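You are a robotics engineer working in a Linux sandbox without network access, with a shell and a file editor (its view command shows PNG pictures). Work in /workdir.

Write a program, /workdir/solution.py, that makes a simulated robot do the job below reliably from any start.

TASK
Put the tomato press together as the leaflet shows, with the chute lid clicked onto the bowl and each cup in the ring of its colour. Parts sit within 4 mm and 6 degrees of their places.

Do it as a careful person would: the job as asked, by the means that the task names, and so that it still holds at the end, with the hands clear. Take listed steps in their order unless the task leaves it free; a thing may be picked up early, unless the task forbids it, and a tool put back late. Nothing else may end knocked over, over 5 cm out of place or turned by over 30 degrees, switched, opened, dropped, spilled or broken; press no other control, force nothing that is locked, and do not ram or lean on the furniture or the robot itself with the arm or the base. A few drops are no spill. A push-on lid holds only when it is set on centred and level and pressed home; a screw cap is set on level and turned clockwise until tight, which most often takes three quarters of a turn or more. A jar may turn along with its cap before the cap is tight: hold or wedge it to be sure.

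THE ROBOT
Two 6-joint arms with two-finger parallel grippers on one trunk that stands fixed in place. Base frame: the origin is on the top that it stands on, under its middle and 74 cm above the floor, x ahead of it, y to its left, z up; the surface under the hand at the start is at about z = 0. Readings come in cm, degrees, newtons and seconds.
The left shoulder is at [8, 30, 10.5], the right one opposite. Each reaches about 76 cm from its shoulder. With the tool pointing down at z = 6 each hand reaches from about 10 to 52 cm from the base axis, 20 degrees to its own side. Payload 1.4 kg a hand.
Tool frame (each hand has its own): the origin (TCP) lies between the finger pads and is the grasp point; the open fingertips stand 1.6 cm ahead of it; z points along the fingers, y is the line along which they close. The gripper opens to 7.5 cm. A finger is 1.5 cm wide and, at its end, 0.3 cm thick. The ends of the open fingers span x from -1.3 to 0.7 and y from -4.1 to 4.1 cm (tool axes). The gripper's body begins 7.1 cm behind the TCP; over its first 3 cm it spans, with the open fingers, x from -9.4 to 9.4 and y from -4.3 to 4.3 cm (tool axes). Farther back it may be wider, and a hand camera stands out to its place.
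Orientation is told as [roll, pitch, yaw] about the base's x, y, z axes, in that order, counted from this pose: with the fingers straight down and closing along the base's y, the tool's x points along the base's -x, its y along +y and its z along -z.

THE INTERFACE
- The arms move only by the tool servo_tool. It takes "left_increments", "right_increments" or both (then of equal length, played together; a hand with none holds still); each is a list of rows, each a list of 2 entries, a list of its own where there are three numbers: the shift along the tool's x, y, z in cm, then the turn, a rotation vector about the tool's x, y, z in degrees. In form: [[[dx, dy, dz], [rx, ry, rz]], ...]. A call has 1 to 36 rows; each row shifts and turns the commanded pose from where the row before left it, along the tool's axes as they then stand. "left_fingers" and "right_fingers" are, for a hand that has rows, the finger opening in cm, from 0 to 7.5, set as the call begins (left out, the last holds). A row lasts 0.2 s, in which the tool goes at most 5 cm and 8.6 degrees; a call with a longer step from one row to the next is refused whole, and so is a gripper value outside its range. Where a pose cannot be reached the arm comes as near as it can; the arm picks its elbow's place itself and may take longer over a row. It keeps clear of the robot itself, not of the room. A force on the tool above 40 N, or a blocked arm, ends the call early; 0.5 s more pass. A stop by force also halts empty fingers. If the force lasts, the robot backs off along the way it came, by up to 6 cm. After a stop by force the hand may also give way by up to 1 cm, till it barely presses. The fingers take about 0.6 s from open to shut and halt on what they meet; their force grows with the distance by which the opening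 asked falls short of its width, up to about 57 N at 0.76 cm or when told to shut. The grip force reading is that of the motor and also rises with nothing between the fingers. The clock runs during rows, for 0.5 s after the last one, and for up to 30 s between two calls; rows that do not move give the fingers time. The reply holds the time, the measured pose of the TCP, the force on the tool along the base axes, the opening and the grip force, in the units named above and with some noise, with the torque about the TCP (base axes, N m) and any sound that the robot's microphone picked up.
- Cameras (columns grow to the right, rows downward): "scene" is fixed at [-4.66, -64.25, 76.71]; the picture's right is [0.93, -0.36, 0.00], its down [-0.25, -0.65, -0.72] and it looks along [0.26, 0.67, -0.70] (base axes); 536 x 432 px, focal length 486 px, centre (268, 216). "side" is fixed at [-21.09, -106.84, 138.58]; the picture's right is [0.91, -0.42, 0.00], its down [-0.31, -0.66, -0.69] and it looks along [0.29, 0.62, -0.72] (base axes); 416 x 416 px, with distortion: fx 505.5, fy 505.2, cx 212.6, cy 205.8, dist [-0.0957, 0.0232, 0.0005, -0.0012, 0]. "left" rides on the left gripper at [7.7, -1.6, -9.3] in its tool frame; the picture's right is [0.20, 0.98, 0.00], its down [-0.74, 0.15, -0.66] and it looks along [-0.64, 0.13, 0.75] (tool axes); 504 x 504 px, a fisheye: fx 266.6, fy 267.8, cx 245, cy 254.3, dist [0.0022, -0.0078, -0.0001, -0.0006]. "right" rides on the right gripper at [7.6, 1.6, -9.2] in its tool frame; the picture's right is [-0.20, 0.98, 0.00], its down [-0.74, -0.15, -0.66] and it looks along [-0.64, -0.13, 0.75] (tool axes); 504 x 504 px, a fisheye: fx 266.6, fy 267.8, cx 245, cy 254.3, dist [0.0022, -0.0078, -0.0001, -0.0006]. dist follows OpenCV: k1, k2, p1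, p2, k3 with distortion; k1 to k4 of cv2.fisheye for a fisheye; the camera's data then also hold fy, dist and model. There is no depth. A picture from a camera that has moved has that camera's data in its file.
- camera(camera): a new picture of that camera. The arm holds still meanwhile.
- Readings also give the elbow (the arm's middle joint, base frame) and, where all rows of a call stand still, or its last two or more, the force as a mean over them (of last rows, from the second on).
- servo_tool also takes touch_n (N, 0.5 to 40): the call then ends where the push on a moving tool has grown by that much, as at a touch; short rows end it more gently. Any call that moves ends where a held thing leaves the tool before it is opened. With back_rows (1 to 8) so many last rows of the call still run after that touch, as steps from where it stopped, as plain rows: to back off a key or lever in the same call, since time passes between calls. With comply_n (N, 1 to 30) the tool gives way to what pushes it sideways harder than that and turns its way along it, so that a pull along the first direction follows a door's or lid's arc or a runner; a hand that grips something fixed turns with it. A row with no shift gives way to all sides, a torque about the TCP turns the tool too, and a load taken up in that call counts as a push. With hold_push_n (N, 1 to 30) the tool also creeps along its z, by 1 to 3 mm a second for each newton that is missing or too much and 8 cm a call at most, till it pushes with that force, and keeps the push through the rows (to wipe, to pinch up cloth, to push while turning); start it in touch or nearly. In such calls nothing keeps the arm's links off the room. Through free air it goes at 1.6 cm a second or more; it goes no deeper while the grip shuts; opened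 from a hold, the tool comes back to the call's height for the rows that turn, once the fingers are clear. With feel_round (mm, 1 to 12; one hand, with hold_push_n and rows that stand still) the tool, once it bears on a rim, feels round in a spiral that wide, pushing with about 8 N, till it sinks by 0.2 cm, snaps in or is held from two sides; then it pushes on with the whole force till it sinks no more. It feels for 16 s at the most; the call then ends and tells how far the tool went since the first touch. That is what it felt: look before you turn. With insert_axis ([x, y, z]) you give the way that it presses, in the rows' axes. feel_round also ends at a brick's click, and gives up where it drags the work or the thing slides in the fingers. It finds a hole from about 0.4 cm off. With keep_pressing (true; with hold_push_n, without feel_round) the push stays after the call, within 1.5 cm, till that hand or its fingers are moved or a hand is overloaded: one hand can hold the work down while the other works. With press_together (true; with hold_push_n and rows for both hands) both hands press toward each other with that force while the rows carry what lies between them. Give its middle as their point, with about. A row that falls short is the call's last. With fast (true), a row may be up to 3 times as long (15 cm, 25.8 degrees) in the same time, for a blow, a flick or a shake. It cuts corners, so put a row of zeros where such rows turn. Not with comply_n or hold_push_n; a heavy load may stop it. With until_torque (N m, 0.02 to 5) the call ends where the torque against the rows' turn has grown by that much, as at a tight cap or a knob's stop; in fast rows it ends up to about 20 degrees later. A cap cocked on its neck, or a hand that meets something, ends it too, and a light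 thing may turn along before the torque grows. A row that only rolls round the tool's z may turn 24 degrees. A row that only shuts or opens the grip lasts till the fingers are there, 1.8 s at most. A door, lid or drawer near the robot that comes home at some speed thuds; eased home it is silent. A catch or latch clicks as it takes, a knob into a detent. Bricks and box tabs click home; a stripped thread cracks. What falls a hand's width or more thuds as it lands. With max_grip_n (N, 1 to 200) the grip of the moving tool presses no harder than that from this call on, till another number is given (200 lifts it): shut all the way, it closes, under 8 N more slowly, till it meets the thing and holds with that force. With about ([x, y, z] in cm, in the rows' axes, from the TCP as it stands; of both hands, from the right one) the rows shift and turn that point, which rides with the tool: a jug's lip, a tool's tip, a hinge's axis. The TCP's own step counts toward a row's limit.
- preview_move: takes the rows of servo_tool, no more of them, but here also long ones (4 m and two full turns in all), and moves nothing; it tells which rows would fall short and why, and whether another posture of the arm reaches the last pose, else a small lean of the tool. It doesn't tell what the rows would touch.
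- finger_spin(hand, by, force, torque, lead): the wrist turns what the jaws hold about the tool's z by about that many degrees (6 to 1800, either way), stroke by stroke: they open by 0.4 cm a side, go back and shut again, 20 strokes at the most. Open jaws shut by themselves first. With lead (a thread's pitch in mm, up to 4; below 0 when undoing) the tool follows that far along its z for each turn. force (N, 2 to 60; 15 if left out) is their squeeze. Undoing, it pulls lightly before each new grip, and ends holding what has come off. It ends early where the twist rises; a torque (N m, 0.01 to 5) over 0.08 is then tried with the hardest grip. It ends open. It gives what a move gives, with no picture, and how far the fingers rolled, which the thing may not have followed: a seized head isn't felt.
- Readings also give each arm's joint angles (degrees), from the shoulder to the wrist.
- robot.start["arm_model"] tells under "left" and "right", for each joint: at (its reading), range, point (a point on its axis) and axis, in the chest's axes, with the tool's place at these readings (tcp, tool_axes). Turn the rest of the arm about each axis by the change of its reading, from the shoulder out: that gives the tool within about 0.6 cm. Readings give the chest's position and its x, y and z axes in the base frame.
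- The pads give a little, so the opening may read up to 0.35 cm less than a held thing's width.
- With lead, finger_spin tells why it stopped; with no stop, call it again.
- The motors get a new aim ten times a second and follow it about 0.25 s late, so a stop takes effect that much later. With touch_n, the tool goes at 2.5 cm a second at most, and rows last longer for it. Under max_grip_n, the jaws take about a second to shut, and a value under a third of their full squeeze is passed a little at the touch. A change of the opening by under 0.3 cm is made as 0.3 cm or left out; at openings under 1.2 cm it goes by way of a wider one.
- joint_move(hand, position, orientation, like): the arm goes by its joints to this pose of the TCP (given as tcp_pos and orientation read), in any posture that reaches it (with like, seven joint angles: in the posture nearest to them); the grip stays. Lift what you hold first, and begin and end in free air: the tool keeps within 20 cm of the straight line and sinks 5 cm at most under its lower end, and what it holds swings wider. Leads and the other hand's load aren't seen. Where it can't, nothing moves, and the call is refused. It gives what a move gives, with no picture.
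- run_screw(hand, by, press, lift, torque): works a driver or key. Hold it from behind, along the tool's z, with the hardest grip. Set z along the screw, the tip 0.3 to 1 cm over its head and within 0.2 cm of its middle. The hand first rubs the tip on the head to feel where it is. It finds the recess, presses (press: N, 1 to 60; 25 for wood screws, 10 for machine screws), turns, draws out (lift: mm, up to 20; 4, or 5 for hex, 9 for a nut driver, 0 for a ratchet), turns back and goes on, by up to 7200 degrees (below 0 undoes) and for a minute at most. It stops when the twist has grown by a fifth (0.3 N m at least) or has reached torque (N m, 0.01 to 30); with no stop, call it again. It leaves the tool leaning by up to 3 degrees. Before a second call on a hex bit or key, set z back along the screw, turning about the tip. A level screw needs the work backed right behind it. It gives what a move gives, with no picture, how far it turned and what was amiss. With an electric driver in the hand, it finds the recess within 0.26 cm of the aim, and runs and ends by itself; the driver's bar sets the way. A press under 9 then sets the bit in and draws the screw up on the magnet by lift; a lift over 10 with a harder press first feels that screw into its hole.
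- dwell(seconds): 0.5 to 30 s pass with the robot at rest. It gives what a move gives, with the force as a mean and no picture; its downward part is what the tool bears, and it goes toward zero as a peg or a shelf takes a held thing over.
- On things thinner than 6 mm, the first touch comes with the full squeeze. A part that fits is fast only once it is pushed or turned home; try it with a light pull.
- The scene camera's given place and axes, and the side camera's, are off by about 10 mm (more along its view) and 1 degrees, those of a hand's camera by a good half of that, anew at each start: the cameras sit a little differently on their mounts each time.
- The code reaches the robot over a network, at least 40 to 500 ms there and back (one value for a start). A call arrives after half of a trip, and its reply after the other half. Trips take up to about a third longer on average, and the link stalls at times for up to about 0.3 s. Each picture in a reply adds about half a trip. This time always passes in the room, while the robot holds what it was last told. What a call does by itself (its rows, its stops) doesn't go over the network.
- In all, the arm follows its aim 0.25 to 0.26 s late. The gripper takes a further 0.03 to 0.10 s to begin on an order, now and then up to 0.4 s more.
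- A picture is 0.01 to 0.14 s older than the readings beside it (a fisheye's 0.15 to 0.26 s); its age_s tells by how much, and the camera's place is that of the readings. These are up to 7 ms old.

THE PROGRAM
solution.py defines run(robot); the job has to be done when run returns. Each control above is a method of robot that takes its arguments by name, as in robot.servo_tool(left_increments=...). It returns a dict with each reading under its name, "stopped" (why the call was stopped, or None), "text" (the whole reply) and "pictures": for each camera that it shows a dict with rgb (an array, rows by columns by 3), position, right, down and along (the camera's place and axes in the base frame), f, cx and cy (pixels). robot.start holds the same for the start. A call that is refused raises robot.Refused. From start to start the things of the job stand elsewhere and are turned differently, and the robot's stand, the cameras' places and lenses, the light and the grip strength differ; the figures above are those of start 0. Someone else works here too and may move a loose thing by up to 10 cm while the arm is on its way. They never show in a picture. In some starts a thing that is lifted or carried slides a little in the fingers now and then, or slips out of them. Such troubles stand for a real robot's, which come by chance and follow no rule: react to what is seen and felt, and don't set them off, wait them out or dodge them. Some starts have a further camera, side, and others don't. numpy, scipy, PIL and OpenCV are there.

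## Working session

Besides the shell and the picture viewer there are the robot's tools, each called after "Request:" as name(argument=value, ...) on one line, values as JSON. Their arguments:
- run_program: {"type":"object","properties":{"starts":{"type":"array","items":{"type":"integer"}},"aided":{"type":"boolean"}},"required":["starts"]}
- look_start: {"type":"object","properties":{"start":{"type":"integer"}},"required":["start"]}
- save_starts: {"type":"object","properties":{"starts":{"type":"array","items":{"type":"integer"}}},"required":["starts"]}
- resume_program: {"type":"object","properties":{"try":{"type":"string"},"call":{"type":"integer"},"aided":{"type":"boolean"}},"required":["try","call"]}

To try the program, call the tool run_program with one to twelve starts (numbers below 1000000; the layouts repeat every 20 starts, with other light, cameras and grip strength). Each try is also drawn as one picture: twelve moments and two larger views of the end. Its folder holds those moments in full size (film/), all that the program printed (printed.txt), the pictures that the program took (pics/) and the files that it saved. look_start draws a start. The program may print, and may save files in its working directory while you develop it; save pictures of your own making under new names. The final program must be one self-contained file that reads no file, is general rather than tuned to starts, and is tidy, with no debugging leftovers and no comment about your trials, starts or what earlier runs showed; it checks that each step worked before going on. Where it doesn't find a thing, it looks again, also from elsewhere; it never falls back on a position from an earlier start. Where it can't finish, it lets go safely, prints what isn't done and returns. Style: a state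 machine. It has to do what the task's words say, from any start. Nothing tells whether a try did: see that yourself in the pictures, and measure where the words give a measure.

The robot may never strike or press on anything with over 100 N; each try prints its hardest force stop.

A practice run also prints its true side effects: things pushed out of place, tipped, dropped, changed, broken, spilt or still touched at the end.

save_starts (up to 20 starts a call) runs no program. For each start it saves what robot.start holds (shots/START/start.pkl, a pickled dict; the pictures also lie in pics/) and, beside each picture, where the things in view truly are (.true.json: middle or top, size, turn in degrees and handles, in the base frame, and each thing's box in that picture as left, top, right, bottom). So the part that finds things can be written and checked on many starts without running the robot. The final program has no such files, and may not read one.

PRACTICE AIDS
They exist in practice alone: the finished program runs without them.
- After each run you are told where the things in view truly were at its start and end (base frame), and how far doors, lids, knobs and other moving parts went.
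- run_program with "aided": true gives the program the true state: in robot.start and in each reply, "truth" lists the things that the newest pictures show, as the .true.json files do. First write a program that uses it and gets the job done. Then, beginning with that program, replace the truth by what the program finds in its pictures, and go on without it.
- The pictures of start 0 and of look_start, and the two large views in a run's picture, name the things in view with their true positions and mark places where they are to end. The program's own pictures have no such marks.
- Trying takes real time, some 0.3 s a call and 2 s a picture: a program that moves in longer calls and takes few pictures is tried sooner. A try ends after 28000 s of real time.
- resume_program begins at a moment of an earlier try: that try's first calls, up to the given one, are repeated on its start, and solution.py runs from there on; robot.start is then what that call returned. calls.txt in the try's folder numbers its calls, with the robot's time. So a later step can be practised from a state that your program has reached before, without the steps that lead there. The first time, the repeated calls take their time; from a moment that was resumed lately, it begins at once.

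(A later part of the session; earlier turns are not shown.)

```bash
cd /workdir; ls; ls src dev; wc -l src/*.py dev/*.py; cat src/a_geom.py src/b_shapes.py
```

```text
dev
out
pics
runs
shots
solution.py
src
start0
dev:
__pycache__
bundle.py
cam.py
dims.pkl
fing.pkl
fing.py
kin.py
kin0.py
lib.py
mont.py
pm.py
prof.py
rob.py
t1.py
t2.py
t3.py
t4.py
t5.py
t6.py
t7.py
t8.py
t9.py
tr.py
views.pkl
x1.py
x2.py

src:
a_geom.py
b_shapes.py
c_vision.py
d_parts.py
e_kin.py
f_belief.py
   94 src/a_geom.py
  242 src/b_shapes.py
  203 src/c_vision.py
   87 src/d_parts.py
   85 src/e_kin.py
  132 src/f_belief.py
   57 dev/bundle.py
   31 dev/cam.py
   55 dev/fing.py
   59 dev/kin.py
   21 dev/kin0.py
   18 dev/lib.py
   12 dev/mont.py
   53 dev/pm.py
   15 dev/prof.py
   97 dev/rob.py
   11 dev/t1.py
    8 dev/t2.py
    6 dev/t3.py
    9 dev/t4.py
   30 dev/t5.py
    4 dev/t6.py
   33 dev/t7.py
    6 dev/t8.py
    8 dev/t9.py
   13 dev/tr.py
   36 dev/x1.py
   21 dev/x2.py
 1446 total
import math

import cv2
import numpy as np
from scipy.spatial import ConvexHull
from scipy.spatial.transform import Rotation

# ---------------------------------------------------------------- geometry (cm, degrees)

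UP = np.array([0.0, 0.0, 1.0])
TOOL_DOWN = np.diag([-1.0, 1.0, -1.0])


def unit(v):
    v = np.asarray(v, float)
    return v / (np.linalg.norm(v, axis=-1, keepdims=True) + 1e-12)


def rot(v):
    """Rotation matrix of a rotation vector."""
    return cv2.Rodrigues(np.radians(np.asarray(v, float)))[0]


def rotvec(R):
    return np.degrees(Rotation.from_matrix(R[:3, :3]).as_rotvec())


def rot_x(a):
    return rot([a, 0, 0])


def rot_y(a):
    return rot([0, a, 0])


def rot_z(a):
    return rot([0, 0, a])


def pose(R=None, p=(0, 0, 0)):
    M = np.eye(4)
    if R is not None:
        M[:3, :3] = R
    M[:3, 3] = p
    return M


def shift(x, y, z):
    return pose(None, (x, y, z))


def inv(M):
    return pose(M[:3, :3].T, -M[:3, :3].T @ M[:3, 3])


def apply(M, points):
    return np.asarray(points, float) @ M[:3, :3].T + M[:3, 3]


def wrap(a):
    return (a + 180.0) % 360.0 - 180.0


def heading(v):
    return math.degrees(math.atan2(v[1], v[0]))


def angle_between(a, b):
    return math.degrees(math.acos(np.clip(unit(a) @ unit(b), -1, 1)))


def turn_onto(a, b):
    """The least rotation that takes direction a to direction b."""
    return rot(unit(np.cross(a, b)) * angle_between(a, b))


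def tilt_of(M):
    return angle_between(M[:3, 2], UP)


def nudge(M, d):
    """M moved in its own axes by a shift d[:3] and a turn d[3:]."""
    return M @ pose(rot(d[3:]), d[:3])


def gap(A, B):
    """The nudge that takes A to B."""
    D = inv(A) @ B
    return np.r_[D[:3, 3], rotvec(D)]


def blend(A, B, s):
    turn = rotvec(A[:3, :3].T @ B[:3, :3])
    return pose(A[:3, :3] @ rot(turn * s), (1 - s) * A[:3, 3] + s * B[:3, 3])
# ---------------------------------------------------------------- solids and their visible edges

EDGE_STEP = 0.35
CREASE = math.cos(math.radians(35))


class Lathe:
    """A solid of revolution; its (r, z) profile runs anticlockwise and is closed."""

    def __init__(self, profile, frame=None, soft=(), hard=(), drawn=True):
        self.frame = np.eye(4) if frame is None else frame
        self.drawn = drawn
        self.a = np.array(profile, float)
        self.b = np.roll(self.a, -1, 0)
        along = unit(self.b - self.a)
        self.normal = np.c_[along[:, 1], -along[:, 0]]
        before = np.roll(self.normal, 1, 0)
        sharp = (before * self.normal).sum(1) < CREASE
        sharp[list(soft)], sharp[list(hard)] = False, True
        convex = before[:, 0] * self.normal[:, 1] - before[:, 1] * self.normal[:, 0] > 0
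        counts = [int(2 * np.pi * r / EDGE_STEP) + 8 if r > 0 else 0 for r in self.a[:, 0]]
        k = np.repeat(np.arange(len(counts)), counts)
        t = np.concatenate([np.arange(n) * 2 * np.pi / max(n, 1) for n in counts])
        self.rim_points, self.rim_tangents = self.revolve(self.a[k], t), self.revolve([[1, 0]], t + np.pi / 2)
        self.rim_faces = self.revolve(before[k], t), self.revolve(self.normal[k], t)
        self.rim_sharp, self.rim_convex = sharp[k], convex[k]
        lengths = np.linalg.norm(self.b - self.a, axis=1)
        counts = [int(d / EDGE_STEP) + 1 if n[0] > 0.05 else 0 for d, n in zip(lengths, self.normal)]
        k = np.repeat(np.arange(len(counts)), counts)
        s = np.concatenate([(np.arange(n) + 0.5) / max(n, 1) for n in counts])[:, None]
        self.side = (1 - s) * self.a[k] + s * self.b[k]
        self.side_normal, self.side_along = self.normal[k], along[k]
        low, high = self.a[:, 1].min(), self.a[:, 1].max()
        self.middle = np.array([0, 0, (low + high) / 2])
        self.reach = math.hypot(self.a[:, 0].max(), (high - low) / 2)

    @staticmethod
    def revolve(rz, t):
        rz = np.asarray(rz, float)
        return np.c_[rz[:, 0] * np.cos(t), rz[:, 0] * np.sin(t), rz[:, 1] * np.ones_like(t)]

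    def edges(self, eye):
        """Points, tangents, outward normals, which are edges, and which of those are outlines."""
        to_eye = eye - self.rim_points
        f0, f1 = ((n * to_eye).sum(1) > 0 for n in self.rim_faces)
        outline = (f0 != f1) & self.rim_convex
        out = [(self.rim_points, self.rim_tangents, unit(self.rim_faces[0] + self.rim_faces[1]),
                outline | (f0 & f1 & self.rim_sharp), outline)]
        n, p = self.side_normal, self.side
        c = (p[:, 0] - n[:, 1] * (eye[2] - p[:, 1]) / n[:, 0]) / (math.hypot(eye[0], eye[1]) + 1e-9)
        for sign in (-1, 1):
            t = math.atan2(eye[1], eye[0]) + sign * np.arccos(np.clip(c, -1, 1))
            there = np.abs(c) < 1
            out.append((self.revolve(p, t), self.revolve(self.side_along, t), self.revolve(n, t), there, there))
        return [np.concatenate(x) for x in zip(*out)]

    def hit(self, eye, d):
        """Least t at which the rays eye + t d meet the solid."""
        keep = (self.a[:, 0] > 0) | (self.b[:, 0] > 0)
        a, b, n = self.a[keep], self.b[keep], self.normal[keep]
        nr2 = n[:, 0] ** 2
        g0, g1 = (n * a).sum(1) - n[:, 1] * eye[2], -n[:, 1] * d[:, 2:]
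        dd, de, ee = (d[:, :2] ** 2).sum(1)[:, None], (d[:, :2] @ eye[:2])[:, None], eye[:2] @ eye[:2]
        A, B, C = nr2 * dd - g1 * g1, nr2 * de - g0 * g1, nr2 * ee - g0 * g0
        disc = np.where(nr2 < 1e-9, 0, B * B - A * C)
        root, span = np.sqrt(np.maximum(disc, 0)), b - a
        best = np.full(len(d), np.inf)
        for sign in (-1, 1):
            t = (-B + sign * root) / (A + 1e-14)
            r = np.sqrt(np.maximum(ee + t * (2 * de + t * dd), 0)) - a[:, 0]
            z = eye[2] + t * d[:, 2:] - a[:, 1]
            s = (r * span[:, 0] + z * span[:, 1]) / (span ** 2).sum(1)
            on = (disc >= 0) & (t > 0) & (s >= 0) & (s <= 1) & (np.abs(r * n[:, 0] + z * n[:, 1]) < 1e-3)
            best = np.minimum(best, np.where(on, t, np.inf).min(1))
        return best

    def distance(self, points):
        """How far the points lie outside the solid."""
        r, z = np.hypot(points[:, :1], points[:, 1:2]) - self.a[:, 0], points[:, 2:] - self.a[:, 1]
        dr, dz = (self.b - self.a).T
        s = np.clip((r * dr + z * dz) / (dr * dr + dz * dz), 0, 1)
        off = np.hypot(r - s * dr, z - s * dz)[:, self.a[:, 0] + self.b[:, 0] > 0].min(1)
        crossings = (((z > 0) != (z > dz)) & (r < dr * z / (dz + 1e-12))).sum(1)
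        return np.where(crossings % 2, -off, off)

    def skin(self, step):
        """Points on the surface, about step apart, and their normals."""
        points, normals = [], []
        for a, b, n in zip(self.a, self.b, self.normal):
            m = int(np.linalg.norm(b - a) / step) + 1
            for s in (np.arange(m) + 0.5) / m:
                p = (1 - s) * a + s * b
                if p[0] > 0:
                    t = np.linspace(0, 2 * np.pi, int(2 * np.pi * p[0] / step) + 3, endpoint=False)
                    points.append(self.revolve([p], t))
                    normals.append(self.revolve([n], t))
        return np.concatenate(points), np.concatenate(normals)


class Hull:
    """The convex solid round some corners."""

    def __init__(self, corners, drawn=True):
        self.frame, self.drawn = np.eye(4), drawn
        v = np.array(corners, float)
        hull = ConvexHull(v)
        eq = hull.equations
        self.facets, self.facet_normals = v[hull.simplices], eq[:, :3]
        self.planes = np.unique(eq.round(6), axis=0)
        lines = {}
        for f, (tri, near) in enumerate(zip(hull.simplices, hull.neighbors)):
            for k, g in enumerate(near):
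                if eq[f, :3] @ eq[g, :3] < 0.99999:
                    lines[tuple(sorted(np.delete(tri, k)))] = (f, g)
        rows = []
        for (i, j), (f, g) in sorted(lines.items()):
            m = int(np.linalg.norm(v[j] - v[i]) / EDGE_STEP) + 1
            rows += [np.r_[v[i] + (v[j] - v[i]) * (k + 0.5) / m, unit(v[j] - v[i]), eq[f, :3], eq[g, :3]]
                     for k in range(m)]
        self.points, self.tangents, self.n0, self.n1 = np.split(np.array(rows), 4, axis=1)
        self.middle = (v.min(0) + v.max(0)) / 2
        self.reach = np.linalg.norm(v - self.middle, axis=1).max()

    def keep_edges(self, which):
        self.points, self.tangents, self.n0, self.n1 = (v[which] for v in (self.points, self.tangents, self.n0, self.n1))

    def edges(self, eye):
        f0, f1 = ((n * (eye - self.points)).sum(1) > 0 for n in (self.n0, self.n1))
        sharp = (self.n0 * self.n1).sum(1) < CREASE
        return self.points, self.tangents, unit(self.n0 + self.n1), (f0 != f1) | (f0 & f1 & sharp), f0 != f1

    def hit(self, eye, d):
        rate = d @ self.planes[:, :3].T + 1e-12
        t = -(self.planes[:, :3] @ eye + self.planes[:, 3]) / rate
        enter, leave = np.where(rate < 0, t, -np.inf).max(1), np.where(rate > 0, t, np.inf).min(1)
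        return np.where((enter < leave) & (enter > 0), enter, np.inf)

    def distance(self, points):
        return (points @ self.planes[:, :3].T + self.planes[:, 3]).max(1)

    def skin(self, step):
        sides = self.facets[:, 1:] - self.facets[:, :1]
        areas = np.linalg.norm(np.cross(sides[:, 0], sides[:, 1]), axis=1) / 2
        rng, count = np.random.default_rng(0), int(areas.sum() / step ** 2) + 4
        k = rng.choice(len(areas), count, p=areas / areas.sum())
        return np.einsum("ni,nij->nj", rng.dirichlet(np.ones(3), count), self.facets[k]), self.facet_normals[k]


class Rib:
    """A round bar along a line of closely set points."""

    def __init__(self, line, radius):
        self.frame, self.drawn = np.eye(4), True
        self.line, self.radius, self.along = line, radius, unit(np.gradient(line, axis=0))
        self.middle = line.mean(0)
        self.reach = np.linalg.norm(line - self.middle, axis=1).max() + radius

    def edges(self, eye):
        side = unit(np.cross(self.along, eye - self.line))
        normals, there = np.r_[side, -side], np.ones(2 * len(side), bool)
        return np.tile(self.line, (2, 1)) + self.radius * normals, np.tile(self.along, (2, 1)), normals, there, there

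    def hit(self, eye, d):
        dd, dc = (d * d).sum(1)[:, None], d @ (self.line - eye).T
        disc = dc * dc - dd * (((self.line - eye) ** 2).sum(1) - self.radius ** 2)
        return np.where(disc > 0, (dc - np.sqrt(np.abs(disc))) / dd, np.inf).min(1)

    def distance(self, points):
        return np.linalg.norm(points[:, None] - self.line[::2], axis=2).min(1) - self.radius

    def skin(self, step):
        line = self.line[::max(1, int(step / EDGE_STEP))]
        normals = unit(line * [1, 1, 0])
        return line + self.radius * normals, normals


def helix(profile, first, last, count=56):
    """Points that wind up an (r, z) profile from one angle to another."""
    radii, heights = np.transpose(profile)
    z, t = np.linspace(heights[0], heights[-1], count), np.radians(np.linspace(first, last, count))
    r = np.interp(z, heights, radii)
    return np.c_[r * np.cos(t), r * np.sin(t), z]


def disc(radius, frame):
    """A circle drawn on a level face."""
    return Lathe([(0, 0), (radius, 0), (radius, 0.01), (0, 0.01)], frame, soft=(1,))


def box(x, y, z, frame=None, drawn=True):
    corners = [(a, b, c) for a in x for b in y for c in z]
    return Hull(corners if frame is None else apply(frame, corners), drawn)


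def prism(corners, z):
    return Hull([(x, y, h) for x, y in corners for h in z])


def rounded(x, y, radius, steps):
    """The corners of a rectangle of these half sizes whose own corners are rounded."""
    return [(sx * (x - radius) + radius * math.cos(a), sy * (y - radius) + radius * math.sin(a))
            for k, (sx, sy) in enumerate([(1, 1), (-1, 1), (-1, -1), (1, -1)])
            for a in np.radians(np.linspace(90 * k, 90 * k + 90, steps + 1))]


def distance_to(solids, M, points, far):
    """How far the points lie outside the solids that stand at pose M, up to far."""
    best = np.full(len(points), float(far))
    for solid in solids:
        local = apply(inv(M @ solid.frame), points)
        near = ((local - solid.middle) ** 2).sum(1) < (solid.reach + far) ** 2
        if near.any():
            best[near] = np.minimum(best[near], solid.distance(local[near]))
    return best


def skin_of(solids, step):
    skins = [(solid.frame, *solid.skin(step)) for solid in solids]
    return (np.concatenate([apply(F, p) for F, p, _ in skins]),
            np.concatenate([n @ F[:3, :3].T for F, _, n in skins]))


def first_hit(solids, M, eye, d):
    """Least t at which rays eye + t d meet the solids that stand at pose M."""
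    best = np.full(len(d), np.inf)
    for solid in solids:
        F = inv(M @ solid.frame)
        e, v = apply(F, eye), d @ F[:3, :3].T
        near = np.linalg.norm(np.cross(solid.middle - e, v), axis=1) < solid.reach * np.linalg.norm(v, axis=1)
        if near.any():
            best[near] = np.minimum(best[near], solid.hit(e, v[near]))
    return best


def all_edges(solids, eye):
    out = []
    for solid in solids:
        if solid.drawn:
            F = solid.frame
            p, t, n, there, outline = solid.edges(apply(inv(F), eye))
            out.append((apply(F, p), t @ F[:3, :3].T, n @ F[:3, :3].T, there, outline))
    return [np.concatenate(x) for x in zip(*out)]
```

```bash
cd /workdir; cat src/c_vision.py src/d_parts.py
```

```text
# ---------------------------------------------------------------- pictures and model fitting

BINS = 8
BLURS = (4.0, 2.0, 1.0)
EDGE_FLOOR = 0.012
PIXEL_NOISE = 1.0


class View:
    """A picture with its lens, its edge maps and the camera's pose as far as it is known."""

    def __init__(self, picture):
        self.lens = picture
        self.rgb = np.ascontiguousarray(picture["rgb"])
        self.pose = pose(np.array([picture[k] for k in ("right", "down", "along")]).T, picture["position"])
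        u, _, vt = np.linalg.svd(self.pose[:3, :3])
        self.pose[:3, :3] = u @ vt
        self.fisheye = picture.get("model") == "fisheye"
        self.size = np.array(self.rgb.shape[1::-1])
        self.usable = np.zeros(self.rgb.shape[:2], np.uint8)
        self.usable[3:-3, 3:-3] = 1
        if self.fisheye:
            y, x = np.indices(self.usable.shape)
            self.usable[np.hypot(x - picture["cx"], y - picture["cy"]) > 274] = 0
        self.smooth = cv2.GaussianBlur(self.rgb.astype(np.float32), (0, 0), 0.8)
        logs = np.log(self.smooth + 25)
        r, g, b = cv2.split(logs)
        features = cv2.merge([(r + g + b) / 3, (r - g) * 0.9, ((r + g) / 2 - b) * 0.9])
        self.gx = cv2.Scharr(features, cv2.CV_32F, 1, 0) / 32
        self.gy = cv2.Scharr(features, cv2.CV_32F, 0, 1) / 32
        self.maps = None

    def project(self, points):
        """Pixels of points given in the camera's axes."""
        lens = self.lens
        x, y, z = np.moveaxis(points, -1, 0)
        if self.fisheye:
            r = np.hypot(x, y) + 1e-9
            t = np.arctan2(r, z)
            k, t2 = lens["dist"], np.minimum(t * t, 2.0)
            s = t * (1 + t2 * (k[0] + t2 * (k[1] + t2 * (k[2] + t2 * k[3])))) / r
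            a, b = x * s, y * s
        else:
            a, b = x / np.maximum(z, 1e-3), y / np.maximum(z, 1e-3)
            if "dist" in lens:
                k, r2 = lens["dist"], np.minimum(a * a + b * b, 1.0)
                s = 1 + r2 * (k[0] + r2 * (k[1] + r2 * k[4]))
                a, b = a * s, b * s
        return np.stack([lens["cx"] + lens["f"] * a, lens["cy"] + lens.get("fy", lens["f"]) * b], -1) - 0.5

    def index(self, pixels):
        p = np.clip(np.rint(pixels), 0, self.size - 1).astype(int)
        return p[..., 1], p[..., 0]

    def edge_maps(self):
        """For each blur and each direction, how much of an edge lies across it at each pixel."""
        if self.maps is None:
            xx, xy, yy = (self.gx ** 2).sum(2), (self.gx * self.gy).sum(2), (self.gy ** 2).sum(2)
            self.maps = np.zeros((len(BLURS), BINS) + xx.shape, np.float32)
            for k in range(BINS):
                c, s = math.cos(np.pi * k / BINS), math.sin(np.pi * k / BINS)
                across = np.maximum(c * c * xx + 2 * c * s * xy + s * s * yy, 0)
                e = np.maximum(across - 3 * (xx + yy - across), 0)
                e = e / (e + (1.5 * EDGE_FLOOR) ** 2) * self.usable
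                wide = cv2.GaussianBlur(e, (0, 0), 7)
                for level, blur in enumerate(BLURS):
                    self.maps[level, k] = cv2.GaussianBlur(e, (0, 0), blur) - 0.6 * wide
        return self.maps

    def edges_across(self, pixels, normals, width):
        """Offsets and strengths (0 to 1) of the edges that lie across each normal."""
        k = np.arange(-width - 1, width + 1.1, 0.5)
        side = normals[:, ::-1] * [-1, 1]
        gx = gy = 0
        for t in (-1.5, 0, 1.5):
            at = ((pixels + t * side)[:, None] + k[:, None] * normals[:, None]).astype(np.float32)
            gx, gy = (s + cv2.remap(g, at, None, cv2.INTER_CUBIC) / 3 for s, g in ((gx, self.gx), (gy, self.gy)))
        nx, ny = normals[:, 0, None, None], normals[:, 1, None, None]
        across, along = ((gx * nx + gy * ny) ** 2).sum(2), ((gy * nx - gx * ny) ** 2).sum(2)
        e = np.sqrt(across)
        left, mid, right = e[:, :-2], e[:, 1:-1], e[:, 2:]
        peak = (mid > left) & (mid >= right)
        offsets = k[1:-1] + np.where(peak, 0.25 * (left - right) / np.minimum(left - 2 * mid + right, -1e-9), 0)
        power = np.maximum(across - 3 * along, 0)[:, 1:-1]
        strength = peak * power / (power + EDGE_FLOOR ** 2)
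        top = np.argsort(-strength, axis=1)[:, :4]
        return np.take_along_axis(offsets, top, 1), np.take_along_axis(strength, top, 1)


class Outline:
    """The edges that a view should show of some solids; all poses are in the camera's axes."""

    def __init__(self, view, solids, M, blockers=(), most=600):
        eye = inv(M)[:3, 3]
        p, t, n, there, outline = all_edges(solids, eye)
        self.ids = np.flatnonzero(there)
        self.whole = len(self.ids)
        seen = apply(M, p[self.ids])
        self.ids = self.ids[(view.usable[view.index(view.project(seen))] > 0) & (seen[:, 2] > 1)]
        self.ids = self.ids[::len(self.ids) // (3 * most) + 1]
        lifted = apply(M, p[self.ids] + 0.04 * n[self.ids])
        free = first_hit(solids, M, np.zeros(3), lifted) > 1
        for others, at in blockers:
            free[free] = first_hit(others, at, np.zeros(3), lifted[free]) > 0.985
        self.ids = self.ids[free]
        if len(self.ids) > most:
            self.ids = self.ids[np.linspace(0, len(self.ids) - 1, most).astype(int)]
        self.points, self.outline = p[self.ids], outline[self.ids]
        seen = apply(M, self.points)
        self.pixels = view.project(seen)
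        along = view.project(seen + 0.01 * t[self.ids] @ M[:3, :3].T) - self.pixels
        self.normals = unit(along)[:, ::-1] * [-1, 1]
        self.weight = np.clip(np.linalg.norm(along, axis=1) * 100 * EDGE_STEP / 5, 0.1, 1)
        self.weight *= np.where(self.outline, 1.0, 0.6)
        self.jacobian = np.stack([view.project(apply(nudge(M, d), self.points)) - self.pixels
                                  for d in np.eye(6) * 0.01], -1) * 100


class Fit:
    """A pose in the camera's axes, what the edges tell of it, and how well they agree with it."""

    def __init__(self, M, info=None, score=0.0, count=0.0, merit=-1e9):
        self.pose, self.score, self.count, self.merit = M, score, count, merit
        self.info = np.zeros((6, 6)) if info is None else info
        self.pull = np.zeros(6)


def match(offsets, strength, expected, sigma):
    """Soft choice among edge candidates: the offset taken and the belief in it."""
    w = strength * np.exp(-0.5 * ((offsets - expected[:, None]) / sigma) ** 2)
    total = w.sum(1) + 1e-9
    return (w * offsets).sum(1) / total, total / (total + 0.15)


def refine(view, solids, prior, spread, start, blockers=(), widths=(2.5, 1.5, 1.0)):
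    """Draws the edges of the solids onto those of the picture, from pose start.

    The prior pose holds within the covariance spread (of a nudge)."""
    M, stiffness, fit = start, np.linalg.inv(spread), Fit(start)
    for sigma in widths:
        o = Outline(view, solids, M, blockers)
        if len(o.ids) < 12:
            return Fit(M)
        offsets, strength = view.edges_across(o.pixels, o.normals, 2 * sigma + 1)
        J = np.einsum("ni,nij->nj", o.normals, o.jacobian)
        off, x = gap(prior, M), np.zeros(6)
        for s in sigma * np.array([1, 1, 0.85, 0.7, 0.7]):
            target, belief = match(offsets, strength, J @ x, s)
            w = belief * o.weight / PIXEL_NOISE ** 2
            info = J.T @ (J * w[:, None])
            x = np.linalg.solve(info + stiffness, J.T @ (w * target) - stiffness @ off)
        M = nudge(M, x)
        agree = (strength * np.exp(-0.5 * ((offsets - (J @ x)[:, None]) / 1.0) ** 2)).max(1)
        count = o.weight.sum()
        score = agree @ o.weight / count
        fit = Fit(M, info, score, count, (score - 0.25) * count * 0.4 - 0.5 * (off + x) @ stiffness @ (off + x))
        fit.pull = J.T @ (w * (target - J @ x))
    return fit


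def locate(view, solids, prior, spread, blockers=(), tries=3, swarm=1500):
    """Searches the poses round the prior for those whose edges fit the picture, and refines the best."""
    o = Outline(view, solids, prior, blockers, most=260)
    if len(o.ids) < 12:
        return Fit(prior)
    rng, root, maps = np.random.default_rng(0), np.linalg.cholesky(spread), view.edge_maps()
    J = (o.jacobian @ root).astype(np.float32)
    bins = np.rint(np.arctan2(o.normals[:, 1], o.normals[:, 0]) / np.pi * BINS).astype(int) % BINS
    across = np.einsum("ni,nij->nj", o.normals, J)
    sense = across.T @ across / len(across)
    x = np.r_[np.zeros((1, 6)), rng.normal(size=(2 * swarm, 6)) * 1.2]
    for level, pixels in ((0, 3.0), (0, 2.0), (1, 1.2), (1, 0.8), (2, 0.5), (2, 0.0)):
        row, column = view.index(o.pixels + (x.astype(np.float32) @ J.reshape(-1, 6).T).reshape(len(x), -1, 2))
        value = maps[level][bins, row, column] @ o.weight * BLURS[level] ** 0.5 * 0.5 - 0.5 * (x * x).sum(1)
        order, kept = np.argsort(-value)[:400], []
        while len(order) and len(kept) < (16 if pixels else tries):
            kept.append(x[order[0]])
            d = x[order] - kept[-1]
            order = order[((d @ sense) * d).sum(1) > max(pixels, 1.5) ** 2]
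        x = np.array(kept)
        if pixels:
            step = np.linalg.cholesky(np.linalg.inv(sense * 4 / pixels ** 2 + np.eye(6) * 4))
            x = np.r_[x, x[rng.integers(len(x), size=swarm // 2)] + rng.normal(size=(swarm // 2, 6)) @ step.T]
    fits = [refine(view, solids, prior, spread, nudge(prior, root @ v), blockers) for v in x]
    return max(fits, key=lambda f: f.merit)


def carry(spread, A, B):
    """The covariance of a nudge of B, where B rides with A and spread is that of a nudge of A."""
    J = carried(A, B)
    return J @ spread @ J.T


def carried(A, B):
    """How a nudge of A shows as a nudge of B."""
    D = inv(A) @ B
    J = np.kron(np.eye(2), D[:3, :3].T)
    J[:3, 3:] = D[:3, :3].T @ np.cross(np.eye(3), D[:3, 3]).T * np.pi / 180
    return J


def sigmas(*values):
    return np.diag(np.square(values)).astype(float)
# ---------------------------------------------------------------- the things of the job
# Each has its origin in the middle of its foot. The base has its own on the shaft's axis, y toward the posts.

RING = np.array([5.77, -9.43, 1.26])


def base_shape():
    housing = [(0, 1.26), (6.49, 1.26), (5.92, 8.86), (5.55, 9.9), (1.38, 9.9), (1.38, 11.5), (1.18, 11.72),
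               (0.63, 11.72), (0.63, 14.34), (0.27, 15.0), (0, 15.0)]
    solids = [Lathe(housing, soft=(2, 5, 6)),
              prism([(x, y - 3.0) for x, y in rounded(10.55, 11.05, 3.14, 4)], (0.45, 1.26))]
    for s in (-1, 1):
        solids += [disc(r, pose(None, RING * [s, 1, 1])) for r in (3.9, 3.49, 3.23)]
        solids.append(box((0.74 * s, 1.69 * s), (5.93, 7.59), (9.92, 11.68)))
    return solids + [box((-1.7, 1.7), (5.5, 7.6), (1.26, 9.9), drawn=False)]


def cup_shape():
    return [Lathe([(0, 0), (2.88, 0), (3.03, 0.15), (3.36, 7.0), (3.16, 7.0), (2.86, 0.33), (0, 0.33)], soft=(1, 2))]


def bowl_shape():
    wall = [(1.46, 0), (5.27, 0), (5.5, 0.23), (5.5, 6.2), (5.15, 6.2), (5.15, 0.5), (1.46, 0.5)]
    spouts = [Lathe([(0, 0), (0.66, 0), (0.66, 3.73), (0, 3.73)],
                    pose(rot_z(a)) @ pose(rot_y(100.3), (5.4, 0, 1.75)), soft=(1,)) for a in (-122, -58)]
    return [Lathe(wall, soft=(1, 2)), *spouts, box((-0.55, 0.55), (5.45, 7.2), (0.2, 1.5))]


def seal_shape():
    return [Lathe([(1.45, 0), (2.22, 0), (2.2, 0.8), (1.99, 1.15), (1.45, 1.15)], soft=(2,))]


def cage_shape():
    rings = [Lathe([(4.58, 5.56), (4.97, 5.56), (4.97, 6.38), (4.58, 6.38)]),
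             Lathe([(3.97, 0), (5.07, 0), (5.07, 0.47), (3.97, 0.47)])]
    return rings + [box((4.56, 4.89), (-0.38, 0.38), (0.47, 5.56), pose(rot_z(a))) for a in range(0, 360, 60)]


def sieve_shape():
    return [Lathe([(2.47, 0), (3.08, 0), (3.08, 0.42), (3.41, 0.42), (4.38, 6.65), (4.43, 6.65), (4.43, 7.6),
                   (4.01, 7.6), (4.01, 6.65), (3.08, 0.43), (2.47, 0.43)], soft=(4, 5))]


def auger_shape():
    core = [(0, 0), (2.42, 0), (2.41, 3.0), (1.71, 4.62), (0.76, 4.99), (0.76, 7.3), (0.66, 7.4), (0, 7.4)]
    flights = [Rib(helix([(2.62, 0.6), (2.61, 3.0), (2.02, 4.18)], a - 418, a), 0.27) for a in (107, 287)]
    return [Lathe(core, soft=(2, 5)), *flights]


def lid_shape():
    return [Lathe([(5.53, 0), (5.8, 0), (5.78, 3.03), (5.46, 3.45), (2.43, 3.45), (2.43, 8.5), (2.03, 8.5),
                   (2.03, 3.1), (5.53, 2.8)], hard=(2, 3))]


def funnel_shape():
    return [Lathe([(2.55, 0), (2.85, 0), (2.85, 1.33), (5.38, 3.6), (4.98, 3.6), (2.81, 1.58), (2.12, 1.58),
                   (2.12, 1.28), (2.55, 1.28)])]


def pusher_shape():
    return [Lathe([(0, 0), (1.62, 0), (1.92, 0.3), (1.92, 4.59), (2.53, 4.59), (2.53, 4.99), (1.28, 4.99),
                   (1.28, 7.66), (1.04, 7.9), (0, 7.9)], soft=(1, 2, 7, 8))]


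def tray_shape():
    outer, inner = rounded(15.3, 15.3, 2.0, 1), rounded(14.85, 14.85, 1.7, 1)
    rim = [prism([outer[k - 1], outer[k], inner[k], inner[k - 1]], (0.2, 1.2)) for k in range(len(outer))]
    return rim + [box((-14.3, 14.3), (-14.3, 14.3), (0, 0.3), drawn=False)]


def leaflet_shape():
    return [Hull([(x, y, z) for x in (-21, 21) for y, z in ((-9.65, 0), (3.8, 26.5), (4.0, 26.4), (-9.3, 0))])]


def finger_shape(width):
    """The gripper in tool axes at this opening; only the fingers' long edges and tips are drawn."""
    solids = [box((-9, 0.1), (-4.6, 4.6), (-20, -6.3), drawn=False)]
    for s in (-1, 1):
        tip, kink, knee = ([(x, s * (width / 2 + y), z) for x in xs for y in ys] for xs, ys, z in FINGER)
        for piece in (Hull(tip + kink), Hull(kink + knee)):
            piece.keep_edges((np.abs(piece.tangents[:, 2]) > 0.1) | (piece.points[:, 2] > 1))
            solids.append(piece)
        solids.append(box((-6, 0.7), (s * (width / 2 + 0.2), s * (width / 2 + 2.3)), (-7.5, -4.86), drawn=False))
    return solids


FINGER = (((0.48, -0.74), (0, 0.25), 1.6), ((0.65, -3.12), (0.07, 0.64), -1.25), ((0.7, -6.0), (0.23, 2.09), -4.85))
```

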